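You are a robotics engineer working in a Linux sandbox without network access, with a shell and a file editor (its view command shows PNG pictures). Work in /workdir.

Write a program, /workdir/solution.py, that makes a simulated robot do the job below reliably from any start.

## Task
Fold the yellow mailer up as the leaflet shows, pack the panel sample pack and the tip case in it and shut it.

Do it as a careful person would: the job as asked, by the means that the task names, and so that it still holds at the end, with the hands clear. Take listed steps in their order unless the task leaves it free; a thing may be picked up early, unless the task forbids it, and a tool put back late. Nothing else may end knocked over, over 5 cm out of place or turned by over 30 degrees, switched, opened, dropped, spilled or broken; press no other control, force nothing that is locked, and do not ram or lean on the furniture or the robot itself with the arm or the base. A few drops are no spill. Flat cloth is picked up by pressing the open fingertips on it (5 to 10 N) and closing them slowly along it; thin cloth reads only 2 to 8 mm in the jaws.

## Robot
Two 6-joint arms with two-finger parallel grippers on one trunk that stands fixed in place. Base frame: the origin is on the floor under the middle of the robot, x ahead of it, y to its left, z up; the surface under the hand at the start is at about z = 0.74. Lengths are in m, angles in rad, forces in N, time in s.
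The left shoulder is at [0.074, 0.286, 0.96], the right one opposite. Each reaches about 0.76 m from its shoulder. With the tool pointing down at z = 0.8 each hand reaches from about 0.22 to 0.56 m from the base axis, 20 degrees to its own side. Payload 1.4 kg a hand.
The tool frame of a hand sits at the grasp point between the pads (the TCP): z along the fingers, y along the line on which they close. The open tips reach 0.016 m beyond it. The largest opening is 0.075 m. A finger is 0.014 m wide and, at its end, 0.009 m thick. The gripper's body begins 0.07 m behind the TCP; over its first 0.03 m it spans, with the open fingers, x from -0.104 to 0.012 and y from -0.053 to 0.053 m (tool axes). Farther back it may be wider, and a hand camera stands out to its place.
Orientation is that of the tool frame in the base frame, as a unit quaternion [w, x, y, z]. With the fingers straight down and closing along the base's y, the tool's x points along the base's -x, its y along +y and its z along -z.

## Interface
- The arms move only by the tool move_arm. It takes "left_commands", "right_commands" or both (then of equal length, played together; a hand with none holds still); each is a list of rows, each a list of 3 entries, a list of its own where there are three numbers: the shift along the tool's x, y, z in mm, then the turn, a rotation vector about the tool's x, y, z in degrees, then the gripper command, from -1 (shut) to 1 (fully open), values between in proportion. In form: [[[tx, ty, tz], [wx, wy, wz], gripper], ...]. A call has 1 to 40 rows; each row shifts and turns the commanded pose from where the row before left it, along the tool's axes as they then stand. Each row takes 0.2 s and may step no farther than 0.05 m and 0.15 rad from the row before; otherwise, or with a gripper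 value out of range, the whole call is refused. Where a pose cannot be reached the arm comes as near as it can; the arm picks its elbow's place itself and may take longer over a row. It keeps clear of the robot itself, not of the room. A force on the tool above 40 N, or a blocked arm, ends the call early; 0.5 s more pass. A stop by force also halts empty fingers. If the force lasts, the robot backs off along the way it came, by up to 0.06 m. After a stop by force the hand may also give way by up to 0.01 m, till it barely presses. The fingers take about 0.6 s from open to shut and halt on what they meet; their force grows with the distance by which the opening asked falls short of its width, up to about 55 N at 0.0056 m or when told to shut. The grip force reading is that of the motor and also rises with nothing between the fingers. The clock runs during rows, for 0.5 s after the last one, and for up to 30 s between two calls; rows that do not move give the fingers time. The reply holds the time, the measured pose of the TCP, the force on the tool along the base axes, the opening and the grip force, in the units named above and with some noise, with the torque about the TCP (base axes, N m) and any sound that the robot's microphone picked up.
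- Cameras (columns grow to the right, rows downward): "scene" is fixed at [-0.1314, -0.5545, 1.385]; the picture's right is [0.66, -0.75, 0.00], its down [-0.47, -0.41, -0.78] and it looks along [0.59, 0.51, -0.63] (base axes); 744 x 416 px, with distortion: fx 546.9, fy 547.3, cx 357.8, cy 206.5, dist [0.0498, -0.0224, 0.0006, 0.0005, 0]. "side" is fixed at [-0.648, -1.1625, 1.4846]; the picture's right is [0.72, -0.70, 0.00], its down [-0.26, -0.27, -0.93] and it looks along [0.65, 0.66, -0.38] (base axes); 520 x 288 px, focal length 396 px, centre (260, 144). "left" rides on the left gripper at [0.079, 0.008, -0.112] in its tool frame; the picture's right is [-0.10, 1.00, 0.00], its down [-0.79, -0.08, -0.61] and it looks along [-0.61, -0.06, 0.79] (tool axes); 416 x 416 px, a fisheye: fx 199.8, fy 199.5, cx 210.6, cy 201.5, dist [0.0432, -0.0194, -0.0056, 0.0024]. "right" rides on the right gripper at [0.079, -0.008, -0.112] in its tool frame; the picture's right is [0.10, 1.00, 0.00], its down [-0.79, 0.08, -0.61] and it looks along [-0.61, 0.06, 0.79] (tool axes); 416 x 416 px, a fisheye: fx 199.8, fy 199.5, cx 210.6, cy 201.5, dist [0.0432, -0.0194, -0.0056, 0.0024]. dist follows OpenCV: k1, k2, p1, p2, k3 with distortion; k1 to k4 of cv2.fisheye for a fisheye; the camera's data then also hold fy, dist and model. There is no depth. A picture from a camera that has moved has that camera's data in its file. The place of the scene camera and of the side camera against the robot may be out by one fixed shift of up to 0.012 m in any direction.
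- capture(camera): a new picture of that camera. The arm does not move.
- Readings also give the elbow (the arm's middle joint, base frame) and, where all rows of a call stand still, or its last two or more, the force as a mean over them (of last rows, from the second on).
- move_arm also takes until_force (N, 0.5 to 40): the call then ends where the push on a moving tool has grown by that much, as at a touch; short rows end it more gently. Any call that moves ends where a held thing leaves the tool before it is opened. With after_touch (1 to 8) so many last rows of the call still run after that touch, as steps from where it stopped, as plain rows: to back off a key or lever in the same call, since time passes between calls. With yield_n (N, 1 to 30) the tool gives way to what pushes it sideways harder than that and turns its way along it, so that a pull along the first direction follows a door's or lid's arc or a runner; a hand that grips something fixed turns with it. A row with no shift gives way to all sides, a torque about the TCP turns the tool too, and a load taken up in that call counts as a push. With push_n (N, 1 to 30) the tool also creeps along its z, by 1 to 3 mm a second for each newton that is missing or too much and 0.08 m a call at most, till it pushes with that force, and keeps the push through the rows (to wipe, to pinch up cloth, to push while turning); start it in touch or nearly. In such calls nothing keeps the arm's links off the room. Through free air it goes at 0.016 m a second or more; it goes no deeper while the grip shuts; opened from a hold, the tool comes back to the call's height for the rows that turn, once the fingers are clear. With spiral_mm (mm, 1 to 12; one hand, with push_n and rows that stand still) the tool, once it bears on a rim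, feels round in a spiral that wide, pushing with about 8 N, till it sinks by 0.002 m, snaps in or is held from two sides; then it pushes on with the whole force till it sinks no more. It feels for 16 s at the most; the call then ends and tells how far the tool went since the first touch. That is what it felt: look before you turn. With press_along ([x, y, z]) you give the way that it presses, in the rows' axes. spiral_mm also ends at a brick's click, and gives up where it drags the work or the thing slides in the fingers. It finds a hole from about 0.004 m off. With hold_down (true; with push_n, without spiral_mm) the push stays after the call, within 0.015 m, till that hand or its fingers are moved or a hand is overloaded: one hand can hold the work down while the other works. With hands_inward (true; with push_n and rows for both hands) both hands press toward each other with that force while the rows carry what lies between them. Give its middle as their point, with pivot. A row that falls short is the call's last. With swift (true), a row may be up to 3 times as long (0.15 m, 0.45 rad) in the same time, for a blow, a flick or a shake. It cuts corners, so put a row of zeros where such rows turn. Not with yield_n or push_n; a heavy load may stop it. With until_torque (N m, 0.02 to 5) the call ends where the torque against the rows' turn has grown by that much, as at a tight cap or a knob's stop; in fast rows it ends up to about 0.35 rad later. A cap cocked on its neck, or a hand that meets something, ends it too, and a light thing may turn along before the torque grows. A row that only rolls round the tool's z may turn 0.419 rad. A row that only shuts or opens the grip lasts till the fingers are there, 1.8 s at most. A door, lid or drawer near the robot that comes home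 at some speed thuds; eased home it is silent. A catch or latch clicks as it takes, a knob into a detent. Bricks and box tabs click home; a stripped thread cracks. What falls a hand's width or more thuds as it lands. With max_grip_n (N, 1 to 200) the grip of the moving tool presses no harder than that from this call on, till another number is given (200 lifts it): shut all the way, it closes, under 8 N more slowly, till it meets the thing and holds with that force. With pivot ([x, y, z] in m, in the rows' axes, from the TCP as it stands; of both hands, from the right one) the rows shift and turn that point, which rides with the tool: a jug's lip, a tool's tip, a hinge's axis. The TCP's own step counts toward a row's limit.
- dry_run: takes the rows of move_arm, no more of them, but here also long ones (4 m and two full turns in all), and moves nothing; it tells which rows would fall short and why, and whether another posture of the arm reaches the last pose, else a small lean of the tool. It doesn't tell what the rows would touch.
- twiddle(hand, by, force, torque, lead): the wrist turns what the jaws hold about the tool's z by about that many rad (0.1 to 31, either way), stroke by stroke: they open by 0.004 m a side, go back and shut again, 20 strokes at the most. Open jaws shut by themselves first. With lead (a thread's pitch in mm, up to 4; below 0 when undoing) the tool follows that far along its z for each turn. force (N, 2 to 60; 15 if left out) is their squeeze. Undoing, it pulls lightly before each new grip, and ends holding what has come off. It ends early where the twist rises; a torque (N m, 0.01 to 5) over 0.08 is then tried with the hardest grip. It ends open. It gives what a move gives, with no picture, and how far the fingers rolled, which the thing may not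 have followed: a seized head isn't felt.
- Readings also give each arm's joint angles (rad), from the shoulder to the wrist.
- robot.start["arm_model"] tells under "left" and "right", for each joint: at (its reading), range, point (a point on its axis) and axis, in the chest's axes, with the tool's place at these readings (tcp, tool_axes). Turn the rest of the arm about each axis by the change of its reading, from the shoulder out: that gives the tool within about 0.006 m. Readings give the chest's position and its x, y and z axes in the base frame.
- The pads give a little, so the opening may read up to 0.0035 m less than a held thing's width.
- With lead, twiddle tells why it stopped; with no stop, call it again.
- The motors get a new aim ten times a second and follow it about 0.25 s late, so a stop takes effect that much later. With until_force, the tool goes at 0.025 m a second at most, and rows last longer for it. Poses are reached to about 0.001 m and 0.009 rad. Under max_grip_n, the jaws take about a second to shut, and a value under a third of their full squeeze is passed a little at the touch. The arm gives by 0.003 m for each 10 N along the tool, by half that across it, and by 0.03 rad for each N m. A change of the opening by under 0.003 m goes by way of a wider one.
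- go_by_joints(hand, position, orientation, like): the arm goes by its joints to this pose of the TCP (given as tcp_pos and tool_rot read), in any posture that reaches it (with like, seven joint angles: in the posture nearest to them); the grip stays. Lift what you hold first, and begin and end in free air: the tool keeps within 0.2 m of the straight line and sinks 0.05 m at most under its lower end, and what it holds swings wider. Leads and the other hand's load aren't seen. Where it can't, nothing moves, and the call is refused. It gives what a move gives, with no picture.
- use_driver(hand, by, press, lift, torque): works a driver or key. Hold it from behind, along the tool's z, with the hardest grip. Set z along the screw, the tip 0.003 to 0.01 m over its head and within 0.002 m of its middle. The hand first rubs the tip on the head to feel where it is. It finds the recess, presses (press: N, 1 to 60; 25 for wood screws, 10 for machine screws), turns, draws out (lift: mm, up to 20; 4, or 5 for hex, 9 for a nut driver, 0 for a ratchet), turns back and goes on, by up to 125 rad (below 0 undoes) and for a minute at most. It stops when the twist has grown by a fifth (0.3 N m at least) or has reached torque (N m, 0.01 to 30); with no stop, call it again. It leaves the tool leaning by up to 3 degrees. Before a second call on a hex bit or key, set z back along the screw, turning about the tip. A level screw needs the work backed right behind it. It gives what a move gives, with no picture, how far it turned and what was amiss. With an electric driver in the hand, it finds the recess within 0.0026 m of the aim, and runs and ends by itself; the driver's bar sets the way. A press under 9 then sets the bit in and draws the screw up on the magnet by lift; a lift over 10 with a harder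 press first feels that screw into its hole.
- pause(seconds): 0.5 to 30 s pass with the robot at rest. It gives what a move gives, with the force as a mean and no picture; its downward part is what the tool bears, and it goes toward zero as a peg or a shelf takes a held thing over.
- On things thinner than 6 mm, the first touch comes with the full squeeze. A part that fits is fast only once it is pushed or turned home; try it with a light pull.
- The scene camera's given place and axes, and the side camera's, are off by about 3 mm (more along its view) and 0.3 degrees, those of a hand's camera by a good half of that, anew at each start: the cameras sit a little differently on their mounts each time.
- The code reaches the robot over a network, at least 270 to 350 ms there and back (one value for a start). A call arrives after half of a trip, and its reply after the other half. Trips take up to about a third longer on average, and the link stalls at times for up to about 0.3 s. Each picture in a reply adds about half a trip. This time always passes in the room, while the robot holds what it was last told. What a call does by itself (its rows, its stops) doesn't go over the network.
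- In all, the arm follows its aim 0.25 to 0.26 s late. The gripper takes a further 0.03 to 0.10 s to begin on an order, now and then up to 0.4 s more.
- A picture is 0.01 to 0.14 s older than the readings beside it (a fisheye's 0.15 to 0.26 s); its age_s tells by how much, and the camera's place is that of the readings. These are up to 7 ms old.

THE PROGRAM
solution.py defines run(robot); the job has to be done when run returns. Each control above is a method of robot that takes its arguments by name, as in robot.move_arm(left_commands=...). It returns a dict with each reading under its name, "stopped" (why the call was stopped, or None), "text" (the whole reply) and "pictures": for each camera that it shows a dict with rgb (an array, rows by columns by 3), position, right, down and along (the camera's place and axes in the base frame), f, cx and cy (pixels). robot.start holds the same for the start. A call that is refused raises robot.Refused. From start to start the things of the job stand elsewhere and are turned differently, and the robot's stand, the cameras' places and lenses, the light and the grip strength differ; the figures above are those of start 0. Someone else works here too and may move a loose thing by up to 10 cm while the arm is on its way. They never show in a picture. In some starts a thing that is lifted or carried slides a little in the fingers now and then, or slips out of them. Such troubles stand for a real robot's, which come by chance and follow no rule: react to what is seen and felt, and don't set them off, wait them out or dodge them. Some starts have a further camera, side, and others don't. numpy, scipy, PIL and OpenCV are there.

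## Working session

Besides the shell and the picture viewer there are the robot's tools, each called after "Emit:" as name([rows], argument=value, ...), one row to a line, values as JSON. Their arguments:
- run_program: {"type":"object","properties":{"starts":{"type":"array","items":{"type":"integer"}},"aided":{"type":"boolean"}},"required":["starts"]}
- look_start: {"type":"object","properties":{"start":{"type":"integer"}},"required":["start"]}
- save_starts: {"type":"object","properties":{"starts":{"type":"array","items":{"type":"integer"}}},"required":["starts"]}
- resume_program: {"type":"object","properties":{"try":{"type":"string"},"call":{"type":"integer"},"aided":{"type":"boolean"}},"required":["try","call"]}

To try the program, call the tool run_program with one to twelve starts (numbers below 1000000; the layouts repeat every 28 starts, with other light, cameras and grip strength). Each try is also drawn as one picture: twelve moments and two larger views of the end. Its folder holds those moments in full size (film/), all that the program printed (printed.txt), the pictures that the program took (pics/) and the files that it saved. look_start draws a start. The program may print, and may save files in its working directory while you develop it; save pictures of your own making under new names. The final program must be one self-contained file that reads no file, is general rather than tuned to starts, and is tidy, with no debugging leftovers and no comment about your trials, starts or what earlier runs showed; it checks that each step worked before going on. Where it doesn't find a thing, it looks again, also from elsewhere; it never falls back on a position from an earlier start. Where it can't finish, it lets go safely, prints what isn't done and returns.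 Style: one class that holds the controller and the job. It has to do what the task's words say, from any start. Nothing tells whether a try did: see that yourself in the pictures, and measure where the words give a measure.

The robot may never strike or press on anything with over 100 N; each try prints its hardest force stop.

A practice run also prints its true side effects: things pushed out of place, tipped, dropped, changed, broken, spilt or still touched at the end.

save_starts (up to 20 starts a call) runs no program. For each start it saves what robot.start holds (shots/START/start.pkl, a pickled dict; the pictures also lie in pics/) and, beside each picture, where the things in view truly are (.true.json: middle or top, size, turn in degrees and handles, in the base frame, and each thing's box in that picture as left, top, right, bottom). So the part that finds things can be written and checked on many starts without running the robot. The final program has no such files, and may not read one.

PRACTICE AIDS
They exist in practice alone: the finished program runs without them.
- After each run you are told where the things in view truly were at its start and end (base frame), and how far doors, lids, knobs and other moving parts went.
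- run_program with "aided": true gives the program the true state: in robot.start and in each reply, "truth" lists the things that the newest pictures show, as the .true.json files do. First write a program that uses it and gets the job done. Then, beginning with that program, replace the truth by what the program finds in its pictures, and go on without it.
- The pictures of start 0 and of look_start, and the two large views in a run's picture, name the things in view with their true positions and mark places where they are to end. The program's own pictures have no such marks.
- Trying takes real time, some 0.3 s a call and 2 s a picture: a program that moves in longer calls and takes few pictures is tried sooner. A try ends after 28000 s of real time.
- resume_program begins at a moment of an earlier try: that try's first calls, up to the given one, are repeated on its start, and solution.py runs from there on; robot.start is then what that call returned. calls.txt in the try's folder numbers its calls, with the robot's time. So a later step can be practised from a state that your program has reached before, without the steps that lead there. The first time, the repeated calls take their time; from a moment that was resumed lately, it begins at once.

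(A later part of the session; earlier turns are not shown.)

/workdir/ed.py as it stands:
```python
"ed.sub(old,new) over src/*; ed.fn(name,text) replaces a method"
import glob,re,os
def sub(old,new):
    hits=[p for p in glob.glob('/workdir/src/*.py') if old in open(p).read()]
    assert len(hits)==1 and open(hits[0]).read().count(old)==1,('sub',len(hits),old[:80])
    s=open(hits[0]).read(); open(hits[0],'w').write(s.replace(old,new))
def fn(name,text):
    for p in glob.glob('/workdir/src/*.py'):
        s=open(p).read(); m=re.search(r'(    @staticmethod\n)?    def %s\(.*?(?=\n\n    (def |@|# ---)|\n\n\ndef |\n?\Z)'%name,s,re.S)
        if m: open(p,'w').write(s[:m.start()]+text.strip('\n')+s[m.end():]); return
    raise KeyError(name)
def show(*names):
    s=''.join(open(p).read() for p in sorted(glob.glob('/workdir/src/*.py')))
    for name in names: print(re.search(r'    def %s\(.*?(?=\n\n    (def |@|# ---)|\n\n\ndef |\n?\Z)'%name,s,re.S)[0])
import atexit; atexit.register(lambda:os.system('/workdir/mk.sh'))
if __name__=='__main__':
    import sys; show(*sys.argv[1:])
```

```bash
cd /workdir && cat src/e_plan.py
```

```text
    # ------------------------------------------------------------------ the table and what is on it

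    def bare_table(self, shot):
        """Pixels of the even surface that surrounds the flat blank."""
        shade = np.log(cv2.GaussianBlur(shot["rgb"], (0, 0), 1.0) + 8)
        ring = (self.edge_point + 20 * self.edge_normal)[self.edge_cut]
        seeds = self.project(shot, apply(self.view(shot, self.state), ring[self.panel_at(ring) < 0]))
        seeds = seeds[~self.lookup(shot["hidden"] | shot["card"], seeds)]
        if len(seeds) < 30:
            return np.zeros(shot["card"].shape, bool)
        self.table_colour.setdefault(shot["side"], np.median(self.lookup(shot["rgb"], seeds), 0))
        shade -= np.median(self.lookup(shade, seeds), 0)
        bright = shade.mean(2)
        slope = np.hypot(cv2.Sobel(bright, -1, 1, 0), cv2.Sobel(bright, -1, 0, 1)) / 8
        even = (np.abs(bright) < .4) & (np.abs(shade - bright[..., None]).max(2) < .05) & (slope < .022) & ~shot["hidden"]
        labels = ndimage.label(ndimage.binary_opening(even, np.ones((3, 3))))[0]
        votes = np.bincount(self.lookup(labels * (np.abs(bright) < .15), seeds), minlength=labels.max() + 1)
        votes[0] = 0
        return ndimage.binary_dilation(votes[labels] > .12 * votes.max(), iterations=2)

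    def cells(self):
        """The points of the table that a map's cells stand for."""
        return lattice(*(np.arange(size) for size in MAP_SIZE), 0)[:, :, 0].swapaxes(0, 1) * MAP_STEP + (*MAP_CORNER, self.state[BOX][2])

    def map_table(self, shots):
        """Find the table's extent, the walls around it and the clutter on it."""
        cells = self.cells()
        bare, looks = np.zeros((2, *cells.shape[:2]))
        for shot in shots:
            camera = self.camera(shot)
            steep = camera[2, 3] - cells[..., 2] > .42 * np.linalg.norm(cells - camera[:3, 3], axis=-1)
            pixels = self.project(shot, apply(inverse(camera), cells))
            bare += self.lookup(self.bare_table(shot), pixels) & steep
            looks += ~self.lookup(shot["hidden"], pixels) & steep
        free = bare > .3 * looks
        blank = self.panel_at(apply(inverse(self.box()), cells)) >= 0
        own = ndimage.binary_dilation(blank, iterations=3) | (self.item_room(cells) < 22)
        labels = ndimage.label(ndimage.binary_opening(free | own, iterations=2))[0]
        free &= labels == np.bincount(labels[own]).argmax()
        hull = cv2.convexHull(cv2.findNonZero((ndimage.binary_opening(free, iterations=2) | blank).astype("u1")))
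        table = cv2.fillConvexPoly(np.zeros(free.shape, "u1"), hull, 1) > 0
        corners = cv2.approxPolyDP(hull, 3, True)[:, 0] * MAP_STEP + MAP_CORNER
        self.walls = []
        for a, b in zip(corners, np.roll(corners, -1, 0)):
            normal = np.array([b[1] - a[1], a[0] - b[0]]) / np.linalg.norm(b - a)
            normal *= np.sign(normal @ (a - corners.mean(0)))
            if np.linalg.norm(b - a) > 150 and all(normal @ (a - arm["points"][0, :2]) > 60 for arm in self.arms.values()):
                self.walls.append((normal, normal @ a + WALL_GAP * (normal[1] > .5)))
        signed = lambda mask: (ndimage.distance_transform_edt(mask) - ndimage.distance_transform_edt(~mask)) * MAP_STEP
        shaded = (cells[..., 0] < BEAM + 63) & (np.abs(cells[..., 1]) < 460)
        blocked = ndimage.binary_opening(ndimage.binary_erosion(table, iterations=3) & ~free & ~own & ~shaded, np.ones((2, 2)))
        self.support, self.clutter = signed(table), signed(~self.unbitten(blocked, own))

    @staticmethod
    def unbitten(blocked, own):
        """Large things have straight edges also where the blank lies against or under them."""
        labels, count = ndimage.label(blocked)
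        for thing in (labels == label for label in range(1, count + 1)):
            if thing.sum() > 500:
                hull = cv2.fillConvexPoly(np.zeros(thing.shape, "u1"), cv2.convexHull(cv2.findNonZero(thing.astype("u1"))), 1)
                blocked = blocked | (hull > 0) & own & ndimage.binary_dilation(thing, iterations=14)
        return blocked

    def mapped(self, layer, points):
        return self.lookup(layer, (points[..., :2] - MAP_CORNER) / MAP_STEP)

    @staticmethod
    def least(layer, places, points):
        """The least value of a map under points that ride with a thing, for each of its places (x, y, z, yaw)."""
        shifts, turns = (places[:, :2] - MAP_CORNER) @ (1, 1j), np.exp(1j * np.radians(places[:, 3]))
        spots = np.outer(turns.astype("c8"), (points[:, :2] @ (1, 1j) / MAP_STEP).astype("c8"))
        spots += shifts[:, None] / MAP_STEP
        spots = spots.view("f4").reshape(*spots.shape, 2)
        return cv2.remap(layer.astype("f4"), spots, None, cv2.INTER_LINEAR, borderMode=cv2.BORDER_REPLICATE).min(1)

    def room(self, points):
        """Free space round points: to the walls, and to clutter, which is taken to be the higher the larger it is."""
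        gap = self.mapped(self.clutter, points)
        gap = np.maximum(gap, points[..., 2] - self.state[BOX][2] - 50 + 2 * np.minimum(gap, 0))
        for normal, offset in self.walls:
            gap = np.minimum(gap, offset - points[..., 0] * normal[0] - points[..., 1] * normal[1])
        return gap

    def beam_room(self, places, points=((-112, -54), (112, -54))):
        """How far points of the box, by default the ends of its upright front wall, stay from the robot's beam."""
        return self.least(self.cells()[..., 0] - BEAM, places, np.array(points))

    def item_room(self, points, skip=None):
        gap = np.full(points.shape[:-1], 300.0)
        for name, pose in self.items.items():
            if name != skip and name not in self.packed:
                beyond = np.abs(apply(inverse(pose), points)) - np.array(self.sizes[name]) * (.5, .5, 1)
                gap = np.minimum(gap, np.linalg.norm(np.maximum(beyond, 0), axis=-1) + np.minimum(beyond[..., :2].max(-1), 0))
        return gap

    def margins(self, side, poses):
        """How far (about mm) each pose is from the arm's limits and the robot's own body, and how far from the room."""
        angles, elbow, wrist = self.linkage(side, poses)
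        joints, (low, high) = self.postures(side, poses, angles), self.arms[side]["range"].T
        own = np.array(2 * np.degrees(np.minimum(np.minimum(joints - low, high - joints).min(-1) - .05, (angles[..., 2] - .3) / 2)))
        near, parts, room = own > -14 - 1e3 * (own.size < 100), self.hand_parts(side, 50), own.copy()
        points = np.vstack([parts[1][4:], parts[3][4:]] + [(part + part[np.arange(8) ^ 4])[:4] / 2 for part in parts[4:]] + parts[4:])
        points, elbow, wrist, foot = apply(poses[near], points), elbow[near], wrist[near], self.arms[side]["points"][0]
        x, y, z = np.moveaxis(points, -1, 0)
        beam = np.maximum.reduce([x - 175, np.abs(y) - 470, z - 857])
        body = np.minimum(beam, np.maximum(np.sqrt((x - foot[0]) ** 2 + (y - foot[1]) ** 2) - 70, z - 1080)).min(-1)
        mast = np.linalg.norm(np.linspace(elbow[:, :2], wrist[:, :2], 7), axis=-1).min(0) - 130
        own[near] = np.minimum.reduce([own[near], body, mast, 3 * (z.min(-1) - self.state[BOX][2] - 8)])
        room[near] = np.minimum(self.room(points).min(-1) - 12, np.minimum(self.room(wrist), self.room(elbow)) - 70)
        return own, room

    def ease(self, side, poses):
        """The smaller of the margins of each pose."""
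        if poses.size > 16 * 2000:
            parts = np.array_split(poses.reshape(-1, 4, 4), poses.size // 16 // 2000 + 1)
            return np.concatenate([self.ease(side, part) for part in parts]).reshape(poses.shape[:-2])
        return np.minimum(*self.margins(side, poses))[()]

    def footprint(self, every=4):
        frames = self.panel_frames(self.state)
        return np.vstack([self.folded(frames, self.edge_owner[::every], self.edge_point[::every]),
                          self.folded(frames, self.face_owner[::every], self.face_point[::every])])

    def hand_room(self, side, poses, opening, *skip):
        """Least distance from a hand at each of the poses to the card, the items and the other hand."""
        parts, other = self.hand_parts(-side, self.opening[-side]), self.true_pose(-side)
        cloud = [apply(other, np.vstack(parts + [part.mean(0) for part in parts])), apply(self.box(), self.footprint(1))]
        if "mailer" in skip:
            cloud, other = [cloud[0] + 1e3], self.perch(-side)
        block = lattice(np.linspace(-.5, .5, 7), (-.5, 0, .5), (.3, 1)).reshape(-1, 3)
        held = self.holding.get(side, (None,))[0]
        cloud += [apply(pose, block * self.sizes[name]) for name, pose in self.items.items() if name not in (*skip, held)]
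        x, y, z = np.moveaxis((np.vstack(cloud) - poses[..., None, :3, 3]) @ poses[..., :3, :3], -1, 0)
        up = np.clip((TIP - z) / 84, 0, 1)
        gaps = [np.maximum.reduce([low - x, x - high, np.abs(y) - half, back - z, z - ahead]) for low, high, half, back, ahead in (
            (-7 - 78 * up, 7 + 5 * up, opening / 2 + 9 + 14 * up, -68, TIP), (-104, 12, 53, -100, -68),
            (-76, -12, 32, -290, -100), (-20, 96, 22, -138, -105), *[(-56, 56, 24, -15, 35)] * (held in ITEMS))]
        return np.minimum(np.minimum.reduce(gaps).min(-1), self.arm_room(side, poses, other))

    def arm_room(self, side, poses, others):
        """Least distance between the arms, taken as rows of balls, with one hand at each of the poses and the other at others."""
        def balls(side, poses):
            _, elbow, wrist = self.linkage(side, poses)
            knuckle = wrist - 60 * poses[..., :3, 2]
            hand = apply(poses, [(-44, 0, -175), (-44, 0, -125), (70, 0, -120), *lattice((-82, -10), (-31, 31), -88).reshape(-1, 3)])
            upper = np.linspace(self.arms[side]["points"][1], elbow, 4, endpoint=False, axis=-2)
            return np.concatenate([upper, np.linspace(elbow, knuckle, 6, axis=-2), wrist[..., None, :], hand], -2)

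        radii = np.array([48] * 11 + [42, 42, 30] + [29] * 4)
        return (np.linalg.norm(balls(side, poses)[..., None, :] - balls(-side, others)[..., None, :, :], axis=-1) - radii - radii[:, None]).min((-1, -2))

    @staticmethod
    def step_poses(step, side):
        return [(side * hand, tool((side * x, y, z), 90 + side * (facing - 90), (side * lean[0], lean[1])))
                for hand, (x, y, z), facing, lean in STEPS[step]]

    def step_points(self, step, side, every=4):
        """Points of the box frame that the card and the fingertips need in a step."""
        tips = [apply(pose, (0, 0, TIP)) for _, pose in self.step_poses(step, side)]
        return np.vstack([self.footprint(every)] + tips + [lattice((-214, 214), (110, 165), 20).reshape(-1, 3)] * (step == "book"))

    def fitness(self, step, side, places, load=None):
        """How much room a step has with the box at each of the places (x, y, z, yaw), and what that costs.

        A load is the name of an item to be packed and the grip by which it is taken.
        """
        boxes, cells, points = planar(*places.T), self.cells(), self.step_points(step, side)
        floor = lattice((-75, 75), (-40, 85 if step == "book" else 45), 0).reshape(-1, 3)
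        room = np.minimum.reduce([self.least(self.room(cells), places, points) - 6, self.least(self.support, places, floor) + 8,
                                  self.beam_room(places, points) + 12])
        if load:
            pose = self.items[load[0]] @ load[1]
            arm = np.vstack([apply(pose, np.vstack(self.hand_parts(side, 60))), np.linspace(*self.linkage(side, pose)[1:], 12)])
            room = np.minimum.reduce([room, self.least(self.distances(arm), places, points).clip(0, 90) / 2 - 20,
                                      self.berths(side, *load, boxes)[1].max(0)])
        if step in ("pack", "tuck"):
            room = np.minimum(room, np.max([self.grip_room(hand, ("wall", hand, 1), boxes) for hand in HAND], 0) - 12)
        for hand, pose in self.step_poses(step, side):
            hopeful = room > (-40 if len(places) > 1 else -1e3)
            room[hopeful] = np.minimum(room[hopeful], self.ease(hand, boxes[hopeful] @ pose))
            room[~hopeful] -= 15
        crowding = np.clip(20 - self.least(self.item_room(cells), places, points), 0, 22)
        setbacks = sum(np.hypot(np.linalg.norm(places[:, :2] - place[:2], axis=1), 2 * wrap(places[:, 3] - place[3])) < 25
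                       for place in self.setbacks[1:])
        return room, 3 * np.maximum(22 - room, 0) + 25 * np.maximum(6 - room, 0) + 3 * crowding + 45 * setbacks

    def better_side(self, step):
        """The hand that has more room for a step, with the box at its best place."""
        places = lattice(np.arange(260, 440, 15), np.arange(-260, 200, 20), self.state[BOX][2], np.arange(-150, -25, 10)).reshape(-1, 4)
        return max(HAND, key=lambda side: min(self.fitness(step, side, places)[0].max(), 15) + side)

    def route(self, side, grip, judge):
        """The cheapest way to slide the box by a grip to a place for which `judge` gives a low cost: its cost and its places."""
        def tolls(places):
            ease = self.ease(side, planar(*places.T) @ hold)
            toll = 2 + np.maximum(8 - ease, 0) - self.least(-hazard, places, points)
            for clearance in (partial(self.least, room, points=points), partial(self.beam_room, points=tall)):
                toll += 30 * np.maximum(min(clearance(start[None])[0], 3 + 8 * self.tried["blocked"]) - 2 - clearance(places), 0)
            return toll + 1e4 * (ease < lowest)

        def ends(places):
            return judge(places) + 25 * np.maximum(4 - self.ease(side, raised(planar(*places.T) @ hold @ frame(place=(0, 0, -55)), 25)), 0)

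        start, hold, cells, points = self.state[BOX], self.grip_poses(*grip)[-1], self.cells(), self.footprint()
        tall = np.vstack([points[points[:, 2] > 48], lattice((-112, 112), -54 * (grip[0] == "front"), 0).reshape(-1, 3) * (grip[0] != "low front")])
        room, lowest = self.room(cells), min(2, self.ease(side, self.box() @ hold) - .1)
        hazard = 1.5 * np.maximum(14 - room, 0) + .3 * np.maximum(12 - self.item_room(cells), 0) + .1 * np.maximum(120 - cells[..., 0], 0)
        axes = [np.arange(start[0] % 15 + 210, 520, 15), np.arange(start[1] % 20 - 440, 240, 20), start[3] % 10 + np.arange(-270, 90, 10)]
        places = lattice(axes[0], axes[1], start[2], axes[2])[:, :, 0]
        node = np.unravel_index(np.linalg.norm(np.concatenate([places[..., :2] - start[:2], wrap(places[..., 3:] - start[3])], -1), axis=-1).argmin(), places.shape[:3])
        open_ = self.ease(side, planar(*np.moveaxis(places, -1, 0)) @ hold) >= lowest
        open_[node] = True
        toll, end = np.full((2, *open_.shape), np.inf)
        toll[open_], end[open_] = tolls(places[open_]), ends(places[open_])
        total = end
        for _ in range(50):
            total = np.minimum(end, ndimage.minimum_filter(total + toll, 3, mode=("nearest", "nearest", "wrap")))
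        way, cost = [], total[node]
        while total[node] < end[node] and len(way) < 50:
            around = (node + lattice(*[(0, -1, 1)] * 3).reshape(-1, 3)) % open_.shape
            around = around[np.abs(around - node)[:, :2].max(1) < 2]
            node = tuple(around[(total + toll)[tuple(around.T)].argmin()])
            way.append(places[node])
        nearby = places[node] + lattice(np.arange(-12, 13, 4), np.arange(-15, 16, 5), 0, np.arange(-6, 7, 3)).reshape(-1, 4)
        gains = end[node] + toll[node] * bool(way) - ends(nearby) - tolls(nearby)
        return (cost - gains.max(), way[:-1] + [nearby[gains.argmax()]]) if gains.max() > 0 else (cost, way)

    # ------------------------------------------------------------------ finding things

    def item_colours(self, shot, name, light):
        """Pixels in the colour of an item's case, and how much each pixel looks like its white label (-1 to 1), in more or less light."""
        red, green, blue = (shot["rgb"] / self.table_colour[shot["side"]]).transpose(2, 0, 1)
        reddish = (red > 1.4 * green + .05) & (green - blue < .3 * (red - blue))
        case = reddish if name == "tip case" else (np.maximum(red, green) < .75 * light ** .7) & ~reddish
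        return case & ~shot["hidden"], np.clip((blue / light - 1.15) / .35, -1, 1) * ~shot["hidden"]

    def find_item(self, shot, name, near=None):
        """Score, pose and size of an item that lies on the table (near a pose, if given): by its label, or else by its outline."""
        camera, table, (length, width, height) = self.camera(shot), self.state[BOX][2], ITEMS[name]
        sample = lambda image, poses, points: self.lookup(image, 4 * self.project(shot, apply(poses, points)) + 1.5)
        facing = lambda poses, points, normals: (apply(poses, points) * (normals @ np.swapaxes(poses[:, :3, :3], 1, 2))).sum(-1) < 0
        along = np.linspace(-.8, .8, 7)
        rim = np.vstack([lattice(along, (-1, 1), 0).reshape(-1, 3), lattice((-1, 1), along[::2], 0).reshape(-1, 3)])
        edges = np.vstack([rim + UP, rim - UP, lattice((-1, 1), (-1, 1), 0).reshape(-1, 3)])

        def by_label(size, places):
            poses, outward = inverse(camera) @ planar(*places.T), np.trunc(rim)
            border, flanks = (rim * (.425, .35, 0) + UP) * size, (rim + UP) * size / 2
            crisp = sum(sample(fine[1], poses, border - gap * outward) - sample(fine[1], poses, border + gap * outward) for gap in (1.5, 3.5))
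            seen = facing(poses, flanks, outward)
            return .8 * crisp.mean(1) / 4 + .2 * (sample(fine[0], poses, flanks) * seen).sum(1) / np.maximum(seen.sum(1), 1)

        def by_outline(size, places):
            poses, points, outward = inverse(camera) @ planar(*places.T), (edges + UP) * size / 2, np.trunc(edges)
            one = np.eye(3)[np.abs(outward).argmax(1)] * outward
            contour = facing(poses, points, one) ^ facing(poses, points, outward - one)
            steps = sum(sample(fine[0], poses, points - 1.8 * outward) - sample(fine[0], poses, points + gap * outward) for gap in (2, 5))
            return .8 * (steps * contour).sum(1) / contour.sum(1) / 4

        cells = lattice(np.arange(150, 900, 7), np.arange(-600, 600, 7), table).reshape(-1, 3)
        cells = cells[(self.mapped(self.support, cells) > -20) & (camera[2, 3] - table > .35 * np.linalg.norm(cells - camera[:3, 3], axis=1))]
        if near is not None:
            cells = cells[np.linalg.norm(cells - near[:3, 3], axis=1) < 150]
        cells, found = cells[self.mapped(self.clutter, cells) > -30], []
        for score, size, light in ([(by_label, (length, width, height), light) for light in (1, .72, .52)]
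                                   + [(by_outline, size, 1) for size in ((length, width, height), (length, height, width))]):
            if any(best > (.62 if score is by_label else .5) for best, _, _, how in found if how is by_label):
                break
            case, white = self.item_colours(shot, name, light)
            fine = [cv2.resize(image.astype("f4"), None, fx=4, fy=4) for image in (2 * case - 1, white)]
            if score is by_label:
                likely = ndimage.binary_dilation(case, iterations=30) & (cv2.blur(white, (3, 3)) > 0) & (cv2.blur(white, (61, 61)) < .6)
            else:
                likely = ndimage.binary_dilation(ndimage.binary_opening(case, np.ones((3, 3))), iterations=3)
            middles = cells[self.lookup(likely, self.project(shot, apply(inverse(camera), cells + UP * height)))]
            if len(middles):
                places = (np.c_[middles, 0 * middles[:, 0]][:, None] + lattice(0, 0, 0, np.arange(0, 180, 12)).reshape(-1, 4)).reshape(-1, 4)
                place, best = self.refine(partial(score, size), places, np.array([7.0, 7, 0, 12]))
                found.append((best, planar(*place), size, score))
        return max((sight[:3] for sight in found if sight[0] > .5), key=lambda sight: sight[0], default=None)

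    @staticmethod
    def viewpoints():
        return [(side, tool((x, y, 985), facing, lean)) for side, x, y, facing, lean in (
            (-1, 310, 70, 130, (-3, 4)), (-1, 335, 10, 205, (-8, 3)), (-1, 390, -70, 165, (-17, 14)),
            (1, 380, -310, 165, (-5, 1)), (1, 335, -240, 205, (-5, -2)), (1, 310, -180, 130, (-3, 4)))]

    def survey(self):
        """Look over the table from high up, find the blank, and map what is around it."""
        shots = []
        for side, pose in self.viewpoints():
            self.park(-side)
            self.travel(side, pose, 75)
            shots.append(self.snap(side))
        self.forget()
        found = [self.search(shot, 340, 180) for shot in shots]
        order = np.argsort([-score for _, score in found])
        if found[order[0]][1] < .3:
            raise Mishap("the mailer is not in sight")
        self.state = found[order[0]][0]
        for index in order:
            self.fit(shots[index], self.search(shots[index], 75, 10)[0])
        self.map_table(shots)
        return shots, next(shot for shot, (_, score) in zip(shots, found) if score > .7 * found[order[0]][1])

    def note_items(self, shots, least=.5):
        for name in set(ITEMS) - set(self.items) - self.packed:
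            places = [None] + [self.box()] * bool(self.locked)
            found = [sight for sight in (self.find_item(shot, name, near) for shot in shots for near in places) if sight and sight[0] > least]
            if found:
                _, self.items[name], self.sizes[name] = max(found, key=lambda sight: sight[0])

    def calibrate(self):
        """Look at the blank from many sides and heights, to learn how each arm truly stands."""
        shots = []
        for side in (1, -1):
            self.park(-side)
            for swing, lean, height, aside in ((0, (0, 0), 160, 0), (-80, (0, 0), 110, 0), (80, (0, 0), 110, 0), (70, (0, 25), 80, 40),
                                               (0, (25, 0), 80, 40), (-70, (0, -25), 80, -40), (-90, (35, 0), 70, 0)):
                pose, room = self.vantage(side, height, [swing], lean, aside)
                if room > 10:
                    with contextlib.suppress(Mishap):
                        self.travel(side, pose)
                    shots.append(self.snap(side))
                    self.fit(shots[-1], self.search(shots[-1], 25, 0)[0])
        return shots
```

```bash
cd /workdir && python3 ed.py build_card_model hand_parts linkage; cat src/f_zfold.py
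```

```text
    def build_card_model(self):
        """A map of the blank's panels, samples along their edges and samples of their faces."""
        self.panel_map = np.full((800, 900), -1, np.int16)
        for i, (_, _, _, outline) in enumerate(PANELS.values()):
            cv2.fillPoly(self.panel_map, [np.int32(np.round((np.array(outline) + (225, 120)) * 2))], i)
        outlines = [(i, panel[3]) for i, panel in enumerate(PANELS.values())]
        owners, points, normals = [], [], []
        for i, outline in outlines:
            corners = np.array(outline, float)
            spin = np.sign(cv2.contourArea(corners.astype("f4"), True))
            for a, b in zip(corners, np.roll(corners, -1, 0)):
                length = np.linalg.norm(b - a)
                count = int(length / 6 + .3)
                for k in range(count):
                    owners.append(i)
                    points.append([*(a + (b - a) * (k + .5) / count), CARD / 2])
                    normals.append([spin * (b - a)[1] / length, -spin * (b - a)[0] / length, 0])
        cut = list(self.panel_at(np.array(points) + np.array(normals)) < 0)
        for x, outward in ((79.3, 1), (83.7, -1), (-79.3, -1), (-83.7, 1)):
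            for y in (-35, -29, -23, 23, 29, 35):
                owners.append(0)
                points.append([x, y, CARD / 2])
                normals.append([outward, 0, 0])
                cut.append(True)
        self.edge_owner, self.edge_point = np.array(owners), np.array(points)
        self.edge_normal, self.edge_cut = np.array(normals, float), np.array(cut)
        self.edge_slot = (self.edge_owner == 0) & self.edge_cut & (np.abs(self.edge_point[:, 1]) < 40)
        grid = np.array([(x, y, CARD / 2) for x in np.arange(-204, 205, 17) for y in np.arange(-106, 270, 17)])
        self.face_point = grid[self.panel_at(grid) >= 0]
        self.face_owner = self.panel_at(self.face_point)
    def hand_parts(side, opening):
        """Corners of the convex parts of a hand, in its tool frame."""
        def slabs(*levels):
            return np.array([(x, y, z) for xs, ys, z in levels for x in xs for y in ys], float)
        parts = []
        for sign in (1, -1):
            near, mid, far = (sign * (opening / 2 + np.array([0, t])) for t in (5, 17, 23))
            parts.append(slabs(((-7, 6), near, TIP), ((-45, 10), mid, -35)))
            parts.append(slabs(((-45, 10), mid, -35), ((-85, 12), far, -68)))
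        parts.append(slabs(((-104, 12), (-53, 53), -70), ((-104, 12), (-53, 53), -100)))
        parts.append(slabs(((-76, -12), (-32, 32), -100), ((-76, -12), (-32, 32), -215)))
        lens = (-8 * side - 14, -8 * side + 14)
        parts.append(slabs(((-20, 96), lens, -105), ((-20, 96), lens, -138)))
        return parts
    def linkage(self, side, poses):
        """For any number of poses: the angles between the arm's links, and the places of its elbow and wrist."""
        arm = self.arms[side]
        foot, shoulder, elbow, knuckle, cross, flange = arm["points"]
        wrist = flange + arm["axes"][5] * ((cross - flange) @ arm["axes"][5])
        upper, fore, last = (np.linalg.norm(v) for v in (elbow - shoulder, knuckle - elbow, wrist - knuckle))
        wrist = poses[..., :3, :3] @ apply(inverse(arm["hand"]), wrist) + poses[..., :3, 3]
        bearing = np.arctan2(wrist[..., 1] - foot[1], wrist[..., 0] - foot[0])
        out = np.stack([np.cos(bearing), np.sin(bearing), 0 * bearing], -1)
        left, pointing = np.cross(UP, out), poses[..., :3, 2]
        pitch = np.arctan2((pointing * out).sum(-1), -pointing[..., 2]) - np.pi / 2
        shoulder = foot + out * np.linalg.norm((shoulder - foot)[:2]) + UP * (shoulder - foot)[2]
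        far = ((wrist - shoulder) * out).sum(-1) - last * np.cos(pitch)
        high = (wrist - shoulder)[..., 2] - last * np.sin(pitch)
        span = np.hypot(far, high)
        bend = np.arccos(np.clip((span ** 2 - upper ** 2 - fore ** 2) / (2 * upper * fore), -1, 1))
        rise = np.arctan2(high, far) + np.arctan2(fore * np.sin(bend), upper + fore * np.cos(bend))
        back = np.cross(left, pointing)
        roll = np.arctan2(-(poses[..., :3, 1] * back).sum(-1), (poses[..., :3, 0] * back).sum(-1))
        angles = [bearing, rise, bend - np.maximum(span - upper - fore, 0) / 60, pitch - rise + bend, np.arcsin((pointing * left).sum(-1)), roll]
        elbow = shoulder + upper * (out * np.cos(rise)[..., None] + UP * np.sin(rise)[..., None])
        return np.stack(angles, -1), elbow, wrist

    # ------------------------------------------------------------------ folding

    def touching(self, name, angles, flat, facing, lean, gap=0.0):
        """Pose of a hand whose shut fingers touch a panel's outer face, with their tip over a point of the flat blank."""
        panel = self.posed(angles)[INDEX[name]]
        pose = tool(apply(panel, (*flat, 0)), facing, lean)
        up, wide, thick = lattice(np.linspace(0, 1, 43), np.linspace(0, 1, 7), (-1, 1)).reshape(-1, 3).T
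        fingers = np.c_[-7 - 78 * up + (14 + 83 * up) * wide, thick * (9 + 14 * up), TIP - 84 * up]
        points = apply(inverse(panel) @ pose, fingers)
        family = np.flatnonzero(RIDES[:, INDEX[name]])
        pose[:3, 3] -= panel[:3, 2] * (gap + points[np.isin(self.panel_at(points), family), 2].max())
        return self.box() @ pose

    def levers(self, boxes, rolls=(30, 45)):
        """The ways to lever the front wall up (hand, place along it, facing, roll), and the room of each for each box pose."""
        ways = [(side, x, facing, roll) for side in HAND for x in (-62, -35, 35, 62) for facing in (0, 180) for roll in rolls]
        return ways, np.array([np.min([self.item_room(apply(boxes, (x, -120, 0))) - 12]
                                      + [self.ease(side, boxes @ tool((x, y, z), facing, (0, lean)))
                                         for y, z, lean in ((-83, 50, 0), (-83, 2, -2), (-65, 22, roll))], 0) for side, x, facing, roll in ways])

    def raise_front(self):
        """Get the front wall off the table, far enough to take hold of it. A way that gains little is less liked the next time."""
        ways, rooms = self.levers(self.box(), (30, 45) if self.angle("back") < 30 else [30])
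        if rooms.max() < 4:
            return self.shove()
        merits = [min(room, 12) + way[3] / 3 - abs(way[1]) / 15 - 4 * self.tried[way[:3]] - 100 * (room < 4) for room, way in zip(rooms, ways)]
        way, before = ways[np.argmax(merits)], self.angle("front")
        self.tried[way[:3]] += 1
        self.lever_front(*way)
        self.tried[way[:3]] -= self.angle("front") > before + 5

    def lever_front(self, side, x, facing, roll):
        """Pin the floor with one finger, catch the front wall's edge with the other and roll the hand."""
        out, up = 58.4 * polar(self.angle("front"))
        opening, outer = out + (1 if up < 4 else 5), 1 if facing == 0 else -1
        pose = lambda gap, z: self.at((x, -54 - out - gap, z), facing, (0, -2), outer * opening / 2)
        self.park(-side)
        self.approach(side, pose(4, 50 + up), opening)
        near = pose(opening - out + .6, 8)
        self.move(side, near)
        self.settle(side, near)
        force = self.touch_down(side, 24 if up < 4 else 15)
        self.stay(side, 7, 0, push_n=force, max_grip_n=6)
        self.note("shut", side, outer * opening / 2)
        pivot = frame(place=(0, -outer * (self.width(side) / 2 + 9), TIP))
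        rolled = lambda angle: pivot @ frame(turn((np.radians(-outer * angle), 0, 0))) @ inverse(pivot)
        pace, most = ((5, 17), (2.5, 12), (1.5, 9))[min(self.tried["stiff"], 2)]
        force = np.clip(force + 27 - self.strain(side), 9, most)
        try:
            self.play(side, [(self.command[side] @ rolled(angle), 0) for angle in np.arange(pace, roll + 1, pace)], push_n=force,
                      max_grip_n=min(force, 12 if up < 15 else 7), press_along=(self.downward(side) @ rolled(roll / 3)[:3, :3]).tolist())
            self.wait(1.5)
        except Mishap:
            self.tried["stiff"] += 1
        self.note("roll", side, outer * self.width(side) / 2)
        start, width, (_, back, lift) = self.command[side], self.width(side), (inverse(self.box()) @ self.true_pose(side))[:3, :3]
        self.play(side, [(start @ frame(place=lift * (8 + 6 * k) + back * min(4 + 4 * k, 10)), min(75, width + 4 * k)) for k in range(6)], max_grip_n=200)
        self.rise(side, 75)
        self.note("lifted", side)
        self.watch(side, {"front": (.5 * (self.angle("front") + roll), 12)}, 7)

    def crease_back(self):
        """One hand pins the back wall while the other, which holds the front wall, shuts the blank like a book."""
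        def swung(angle, lean, radius):
            out, up = radius * polar(angle)
            return self.box() @ frame(turn((-np.radians(lean), 0, 0)), (0, 54 - out, up)) @ frame(place=(0, 54, 0)) @ hold

        def swing(start, end, **options):
            goals = [swung(*goal) for goal in np.linspace(start, end, int(np.abs(np.subtract(end, start)).max() / 8) + 2)[1:]]
            self.move(side, *goals, step=8, **options)
            self.note("swing%d" % end[0], side)

        def reached():
            """Where the floor's front crease has got to: how far behind the back one, and how high."""
            return apply(inverse(self.box()) @ self.true_pose(side) @ inverse(hold), (0, -54, 0))[1:] - (54, 0)

        if self.angle("front") < 31:
            return self.raise_front()
        side = self.better_side("book")
        self.bring("book", side, side)
        self.take(side, "front")
        self.pin(-side, (60, 100), (38, 14), 18)
        self.rebase(side)
        hold, pressing = inverse(self.box()) @ self.true_pose(side), lambda: dict(push_n=9, press_along=self.downward(side))
        try:
            swing((0, 0, 108), (106, 12, 106), slack=30)
            led = 106
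            while reached()[0] < 8 and led < 125:
                swing((led, 12, 106), (led + 6, 12, 106), slack=30)
                led += 6
        except Mishap:
            led = np.degrees(np.arctan2(reached()[1], -reached()[0]))
            swing((led, 0, 108), (4, 0, 108), slack=45)
            self.let_go(-side, {"back": (.4 * led, 10)})
            raise
        self.push(side, 3, 7, hold_down=True)
        self.rebase(-side)
        self.move(-side, self.true_pose(-side) @ frame(place=(0, 0, -30)), self.at((-side * 115, 114, 85), 90 + 90 * side, (-side * 34, 4)),
                  self.at((-side * 150, 115, 130), 90 + 90 * side, (-side * 30, -8)))
        del self.holding[-side]
        self.park(-side)
        self.note("left", side)
        swing((led, 12, 106), (128, 12, 106), **pressing())
        self.rebase(side)
        for led in (134, 140, 144, 148, 152, 156):
            if reached()[1] > 64:
                swing((led - 1, 12, 108), (led, 12, 108))
        self.wait(6)
        self.move(side, swung(120, 6, 118))
        self.rebase(side)
        swing((120, 6, 118), (92, -32, 112))
        self.push(side, 5, 8)
        swing((92, -32, 108), (55, -22, 108), **pressing())
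        self.rebase(side)
        swing((55, -22, 108), (30, -10, 108))
        swing((30, -10, 108), (6, 0, 108))
        self.placed(side, hold, {"back": (68, 8), "front": (82, 6)})
        if self.angle("back") > 45:
            self.bring("front", side, side)
            if self.holding.get(side, ("",))[0] == "front":
                upright = self.grip_poses(*self.holding[side])[-1]
                leans = [lean for lean in range(0, 33, 4) if self.ease(side, self.box() @ leaning(-lean) @ upright) > 0]
                self.turn_front(side, *[90 + max(leans, default=0)] * 2, 88)
            self.let_go(side, {"back": (68, 8)})

    def crease_front(self):
        """Bend the front wall far over, so that it springs back no farther than upright."""
        against = lambda angle, y=-99, gap=0: self.touching("front", {"front": angle}, (side * 55, y), 90 - 90 * side, (side * 30, 0), gap)
        if self.angle("front") < 32:
            return self.raise_front()
        side = self.better_side("book")
        self.bring("front", side)
        self.park(side)
        self.pin(-side, (62, 22), (30, -8), 25)
        self.approach(side, raised(against(self.angle("front"), -112, 8), 60), 0)
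        start = self.angle("front")
        self.move(side, against(start, -112, 8))
        self.move(side, against(start + 10, -108), *[against(angle, np.interp(angle, (55, 90), (-108, -99)))
                                                     for angle in (70, 90, 110, 125, 140, 155, 170) if angle > start + 15], step=6)
        self.push(side, 8, 6)
        self.note("over", side)
        self.wait(10)
        self.tried["front crease"] += 1
        self.rebase(side)
        self.move(side, against(120), against(90), against(60, -108, 5), raised(against(60, -108, 5), 60))
        self.watch(side, {"front": (85, 8), "front ear+": (-12, 6), "front ear-": (-12, 6)})
        self.let_go(-side)

    def fold_ear(self, side, wall):
        """While the other hand holds the front wall, bend an ear so far in that it springs back to a right angle."""
        if self.holding.get(-side, ("",))[0] != "upright front" or self.fitness("ears", side, self.state[BOX][None])[0] < 0:
            self.bring("ears", side, -side)
        self.take(-side, "upright front")
        if wall == "front":
            return self.push_ear(side, wall, 158, 0, ((45, 110, 150), (-12, 0, 14)), 4)
        if self.angle("back ear" + END[side]) < 30:
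            self.push_ear(side, wall, 75, -90, ((45, 75), (-15, -22)), .5)
        self.push_ear(side, wall, 158, 0, ((45, 100), (-20, -20)), 4)

    def push_ear(self, side, wall, most, facing, leans, dwell):
        """With shut fingertips, push an ear round to an angle and come away again."""
        ear, start = wall + " ear" + END[side], self.angle(wall)

        def against(angle, gap=0):
            leaning, height = start, 20
            if wall == "back":
                leaning, height = np.interp(angle, (0, 25, 60, 100), (start, 84, 84, start + 2)), np.interp(angle, (45, 90), (28, 18))
            flat = (side * 123, (54 + height) * (1 if wall == "back" else -1))
            return self.touching(ear, {ear: angle, wall: start if gap > 6 else leaning}, flat, 90 + side * (facing - 90),
                                 (side * 43, np.interp(angle, *leans)), gap)

        beside = lambda angle: frame(place=self.box()[:3, 0] * side * 40) @ against(angle, 10)
        self.approach(side, raised(beside(self.angle(ear)), 70), 0, ear)
        first, rest = self.angle(ear), .58 * most - 2
        self.move(side, beside(first), against(first, 8))
        self.move(side, *[against(angle) for angle in np.arange(most, first + 5, -15)[::-1]], step=6)
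        self.note(ear, side)
        self.wait(dwell)
        self.move(side, *[against(angle, 3) for angle in np.arange(most - 20, rest, -20)], against(rest, 7), step=8)
        self.move(side, frame(place=self.box()[:3, 0] * side * 25) @ against(rest, 7))
        self.rise(side, 110)
        self.watch(side, {ear: (rest, 10), wall: (start, 5)})

    def rolled(self, side):
        return self.angle("outer" + END[side]) > 70 and self.angle("top" + END[side]) + self.angle("inner" + END[side]) > 165

    def roll_jaws(self, side, x, z, lean, opening, finger=-1):
        """A hand at a side flap, with the end of the inner (-1) or outer (1) finger's pad at that place."""
        return self.at((side * x, -8, z + 3), -90, (side * lean, -33), -finger * side * opening / 2), opening

    def roll_side(self, side):
        """Raise a side flap, bend it over the ears, pinch it together and press its tabs into their slots."""
        jaws, names = partial(self.roll_jaws, side), [part + END[side] for part in ("outer", "top", "inner")]
        self.bring("roll", side, -side)
        self.park(side)
        self.take(-side, "wall" if -side in self.locked else "ear")
        self.clicks, curl = 0, self.angle(names[1]) + self.angle(names[2])
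        if self.rolled(side):
            self.approach(side, jaws(89, 85, 0, 36, 1)[0], 36, *names)
        else:
            (self.raise_curled if curl > 80 else self.raise_flap)(side)
            self.move(side, jaws(90, 50, 35, 34, 1), jaws(89, 44, 20, 42, 1), step=4)
            self.note("over", side, -side * self.width(side) / 2)
            self.move(side, jaws(89, 36, 6, 38, 1), step=4)
        for _ in range(4):
            self.pinch_side(side)
            if self.rolled(side):
                self.seat_side(side)
            if side in self.locked or not self.rolled(side):
                return
            self.move(side, jaws(89, 85, 0, 36, 1))
            self.move(side, jaws(89, 36, 0, 36, 1))

    def raise_flap(self, side):
        """Tip the box to get the fingers under a side flap's edge, raise the flap and bend its upper part inward."""
        def under(angle, deep, gap=0.0):
            x, z = (88.2, 0) + 122.8 * polar(angle) - deep * polar(50) + (9 + deep / 6) * polar(-40)
            return jaws(x + gap, z + 2, 40, 0)

        jaws, outer = partial(self.roll_jaws, side), self.angle("outer" + END[side])
        start = max(outer, 20)
        if start > 55 or self.angle("top" + END[side]) + self.angle("inner" + END[side]) > 40:
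            self.approach(side, raised(jaws(150, 86, 38, 44)[0], 30), 44)
            self.press_down(-side, 6)
            self.move(side, jaws(150, 86, 38, 44))
        else:
            self.approach(side, raised(under(start, 30, 30)[0], 80), 0)
            self.rebase(-side)
            hold, edge = raised(self.true_pose(-side), 6), self.box() @ frame(place=(-side * 88.2, 0, 0))
            self.move(-side, hold, edge @ frame(turn((0, np.radians(-side * 11 * (outer < 18)), 0))) @ inverse(edge) @ hold)
            self.move(side, under(start, 30, 30), under(start, 30))
            self.move(-side, hold)
            self.press_down(-side, 6)
            self.move(side, *[under(*goal) for goal in ((30, 27), (40, 24), (48, 22), (57, 20)) if goal[0] > start], jaws(139, 85, 40, 0), step=6)
            self.note("raised", side)
        self.move(side, jaws(121, 86, 40, 20 + self.opening[side] / 2), jaws(104, 84, 36, 48), jaws(92, 82, 32, 60), step=6)
        self.note("upright", side, side * self.width(side) / 2)
        self.move(side, jaws(76, 79, 35, 58), jaws(64, 73, 35, 48), step=4)

    def raise_curled(self, side):
        """Bring a side flap that has come unrolled upright again, with the outer finger under its curl."""
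        def behind(angle, opening, gap=0.0):
            x, z = (88.2, 1.4) + 61 * polar(angle) - min(4 + angle / 5, 12) * polar(55) + (9 if opening == 0 else 0) * polar(-35)
            return self.roll_jaws(side, x + gap, max(z, 5), 35, opening, 1)

        start = min(self.angle("outer" + END[side]), 85)
        opening = 72 * (start > 35)
        self.approach(side, raised(behind(start, opening, 15)[0], 75), opening)
        self.press_down(-side, 6)
        self.move(side, behind(start, opening, 15))
        self.move(side, *[behind(angle, opening) for angle in np.linspace(start, 90, 6)], step=5)
        self.note("curled", side)
        if not opening:
            self.wait(4)
            self.move(side, behind(70, 0), behind(45, 0, 5), behind(35, 0, 15))
            self.rise(side, 100)
            raise Mishap("the side flap had come down")

    def pinch_side(self, side):
        """Pinch a rolled side wall together, and draw it downward while letting go."""
        jaws = partial(self.roll_jaws, side)
        self.move(side, jaws(89, 22, 0, 34, 1), jaws(89, 14, 0, 32, 1), step=3)
        self.rebase(side)
        self.move(side, jaws(89.5, 13, 0, 20, 1), jaws(89.5, 13, 0, 10, 1), step=1.5, max_grip_n=200)
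        self.stay(side, 8, 0)
        self.note("pinched", side)
        self.move(side, *[(jaws(89.5, z, 0, 10, 1)[0], opening) for z, opening in ((6, 0), (5, 5), (-1, 10), (8, 14))], step=1)
        self.move(side, jaws(89.5, 13, 0, 28, 1), step=1.5)
        self.rise(side, 85)
        self.watch(side, {"outer" + END[side]: (90, 3), "top" + END[side]: (78, 8), "inner" + END[side]: (102, 8)}, 5)

    def seat_side(self, side):
        """Press on a rolled side wall; it is locked once its tabs have clicked into the slots."""
        above = lambda z: self.at((side * 82.5, -8, z), -90, (0, -33))
        self.move(side, (above(85), 0), above(71))
        self.settle(side, above(71))
        self.touch_down(side, 18)
        self.note("seated", side)
        self.rise(side, 85)
        if self.clicks:
            self.locked.add(side)
            for name in ("front", "back", "front ear" + END[side], "back ear" + END[side]):
                self.expect(name, 90, 2)
        top, spread = (88, 3) if self.clicks else (74, 8)
        self.watch(side, {"outer" + END[side]: (90, 2), "top" + END[side]: (top, spread), "inner" + END[side]: (180 - top, spread)})

    def fold_wing(self, side):
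        """Push a wing round with one finger of the open hand, then pinch it against the lid."""
        lean = 66 if self.angle("tuck") > 30 else 55

        def front_pad(out, inward, opening=48):
            return self.at_lid(side, out, 44, inward - opening / 2, lean), opening

        self.bring("wing" if lean < 60 else "last wing", side, -side)
        self.take(-side, "wall")
        self.let_go(side)
        self.approach(side, raised(front_pad(115, -32)[0], 60), 48)
        self.move(side, front_pad(115, -30), front_pad(112, -22))
        self.move(side, front_pad(112, 26), front_pad(98, 36), front_pad(77, 35), step=6)
        self.note("wing90", side)
        self.move(side, front_pad(64, 28), front_pad(54, 21), step=6)
        self.move(side, front_pad(54, 10, 14), front_pad(54, 4, 1.5), step=3)
        self.wait(1)
        self.note("pinched", side)
        rest = (96, 8) if self.width(side) > 3.3 else (50, 20)
        self.move(side, front_pad(54, 12, 20), step=3)
        self.rebase(side)
        self.move(side, front_pad(57, 24, 42), front_pad(65, 34, 52), front_pad(85, 38, 56), front_pad(112, 38, 56), step=6)
        self.rise(side, 150)
        self.watch(side, {"wing" + END[side]: rest, "lid": (self.angle("lid"), 4)})

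    def fold_tuck(self, side=1):
        """While the other hand holds the lid, bend the tuck flap forward as far as the folded wing lets it go."""
        against = lambda angle, reach=256, gap=0: self.touching("tuck", {"tuck": angle}, (0, reach), -90,
                                                                (side * 15, np.interp(angle, (0, 60, 112), (-8, -5, -22))), gap)
        beside = lambda pose: frame(place=self.box()[:3, 0] * side * 120) @ pose
        self.bring("tuck", side)
        self.take(-side, "lid")
        self.let_go(side)
        self.approach(side, beside(against(0, 250, 10)), 0)
        self.move(side, beside(against(0, 250, 10)), against(0, 250, 10))
        self.lead[side], held = np.zeros(3), inverse(self.true_pose(-side))
        given = lambda: self.true_pose(-side) @ held
        for angle, kept in ((22, 1), (42, 1), (60, .8), (78, .55), (95, .3), (107, .3)):
            self.lead[side][:2] *= kept
            missed = self.follow(side, against(angle), 4, 45, given)
            self.note("t%d miss%.0f lead%s" % (angle, missed, (self.box()[:3, :3].T @ self.lead[side]).round()), side)
            if missed > 14:
                break
        self.wait(3)
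        lid = given() @ self.box() @ self.panel_frames(self.state)[INDEX["lid"]]
        _, ahead, inward = apply(inverse(lid) @ self.true_pose(side), [(x, y, TIP) for x in (-7, 7) for y in (-9, 9)]).T
        rest = .56 * min(np.degrees(np.arctan2(inward, ahead - 217.6)).max(), angle + 8) - 2
        self.note("reached %.0f" % ((rest + 2) / .56))
        self.move(side, *[against(back, 256, 3) for back in np.arange(angle - 20, rest, -20)], against(rest - 10, 256, 10), step=8)
        self.move(side, beside(against(rest - 10, 256, 10)))
        self.box_may_have_moved(6, 4)
        self.let_go(-side, {"tuck": (rest, 6)})
        self.watch(side, {"tuck": (rest, 7), "lid": (self.angle("lid"), 3)})

    def lid_slope(self):
        return 180 - self.angle("back") - self.angle("lid")

    def lid_jaws(self, side, place, pitch, opening):
        """Jaws across the lid's front edge, with the rear finger at a place."""
        tilted = frame(turn((np.radians(pitch), 0, 0)), place)
        return self.box() @ tilted @ tool((0, -opening / 2, 3), 90 - 90 * side, (side * 25, 0)), opening

    def shut_lid(self, side=1):
        """Astride the lid's front edge, one finger swings the lid down while the other keeps the tuck pushed in."""
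        def spots(slope, tuck, ahead, behind):
            back = np.interp(slope, (88, 95), (87.5, 85))
            frames = self.posed({"back": back, "lid": 180 - back - slope, "tuck": tuck})
            return apply(frames[INDEX["tuck"]], (0, 217.6 + ahead, 0)), apply(frames[INDEX["lid"]], (0, 217.6 - behind, 0))

        def vee(slope, tuck, ahead, behind):
            front, rear = spots(slope, tuck, ahead, behind)
            return self.lid_jaws(side, rear, np.degrees(np.arctan2(rear[2] - front[2], rear[1] - front[1])), np.linalg.norm(front - rear))

        on_lid = lambda slope, opening: self.lid_jaws(side, spots(slope, 90, 0, 30)[1], 2, opening)
        over = lambda height: self.lid_jaws(side, spots(self.lid_slope(), 90, 0, 0)[1] + (0, 13, height), 0, 46)
        self.bring("shut", side)
        self.park(-side)
        self.let_go(side)
        self.approach(side, frame(place=self.box()[:3, 0] * side * 110) @ over(45)[0], 46)
        slope = self.lid_slope()
        if slope > 70:
            self.move(side, over(45), over(25))
            self.settle(side, over(25)[0], 1.5)
            self.move(side, over(-7), step=4)
        else:
            astride, opening = vee(slope, self.angle("tuck"), 32, 24)
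            self.move(side, over(45), (astride @ frame(place=(0, 0, -20)), opening))
            self.settle(side, astride @ frame(place=(0, 0, -20)), 1.5)
            self.move(side, astride, vee(slope, 90, 30, 22), vee(slope, 112, 30, 22), step=4)
        self.note("astride", side)
        self.move(side, *[vee(*spot) for spot in ((88, 100, 30, 9), (75, 106, 30, 13), (60, 110, 30, 18), (48, 112, 30, 22))
                          if spot[0] < slope + 5], step=4)
        self.note("e48", side)
        self.lead[side] = np.zeros(3)
        self.follow(side, vee(36, 116, 30, 24), 2, 12)
        self.note("e36", side)
        self.follow(side, vee(25, 114, 30, 24), 3, 12)
        self.note("e25", side)
        self.move(side, vee(16, 102, 16, 30), step=3)
        self.note("e16", side)
        self.move(side, on_lid(12, 48), on_lid(10, 62), on_lid(3, 62), step=4)
        self.touch_down(side, 14)
        self.note("pressed", side)
        self.rise(side, 130)
        self.watch(side, {"back": (84, 2), "lid": (85, 10), "tuck": (95, 10)}, 6, 4)
        self.overlook(side)
```

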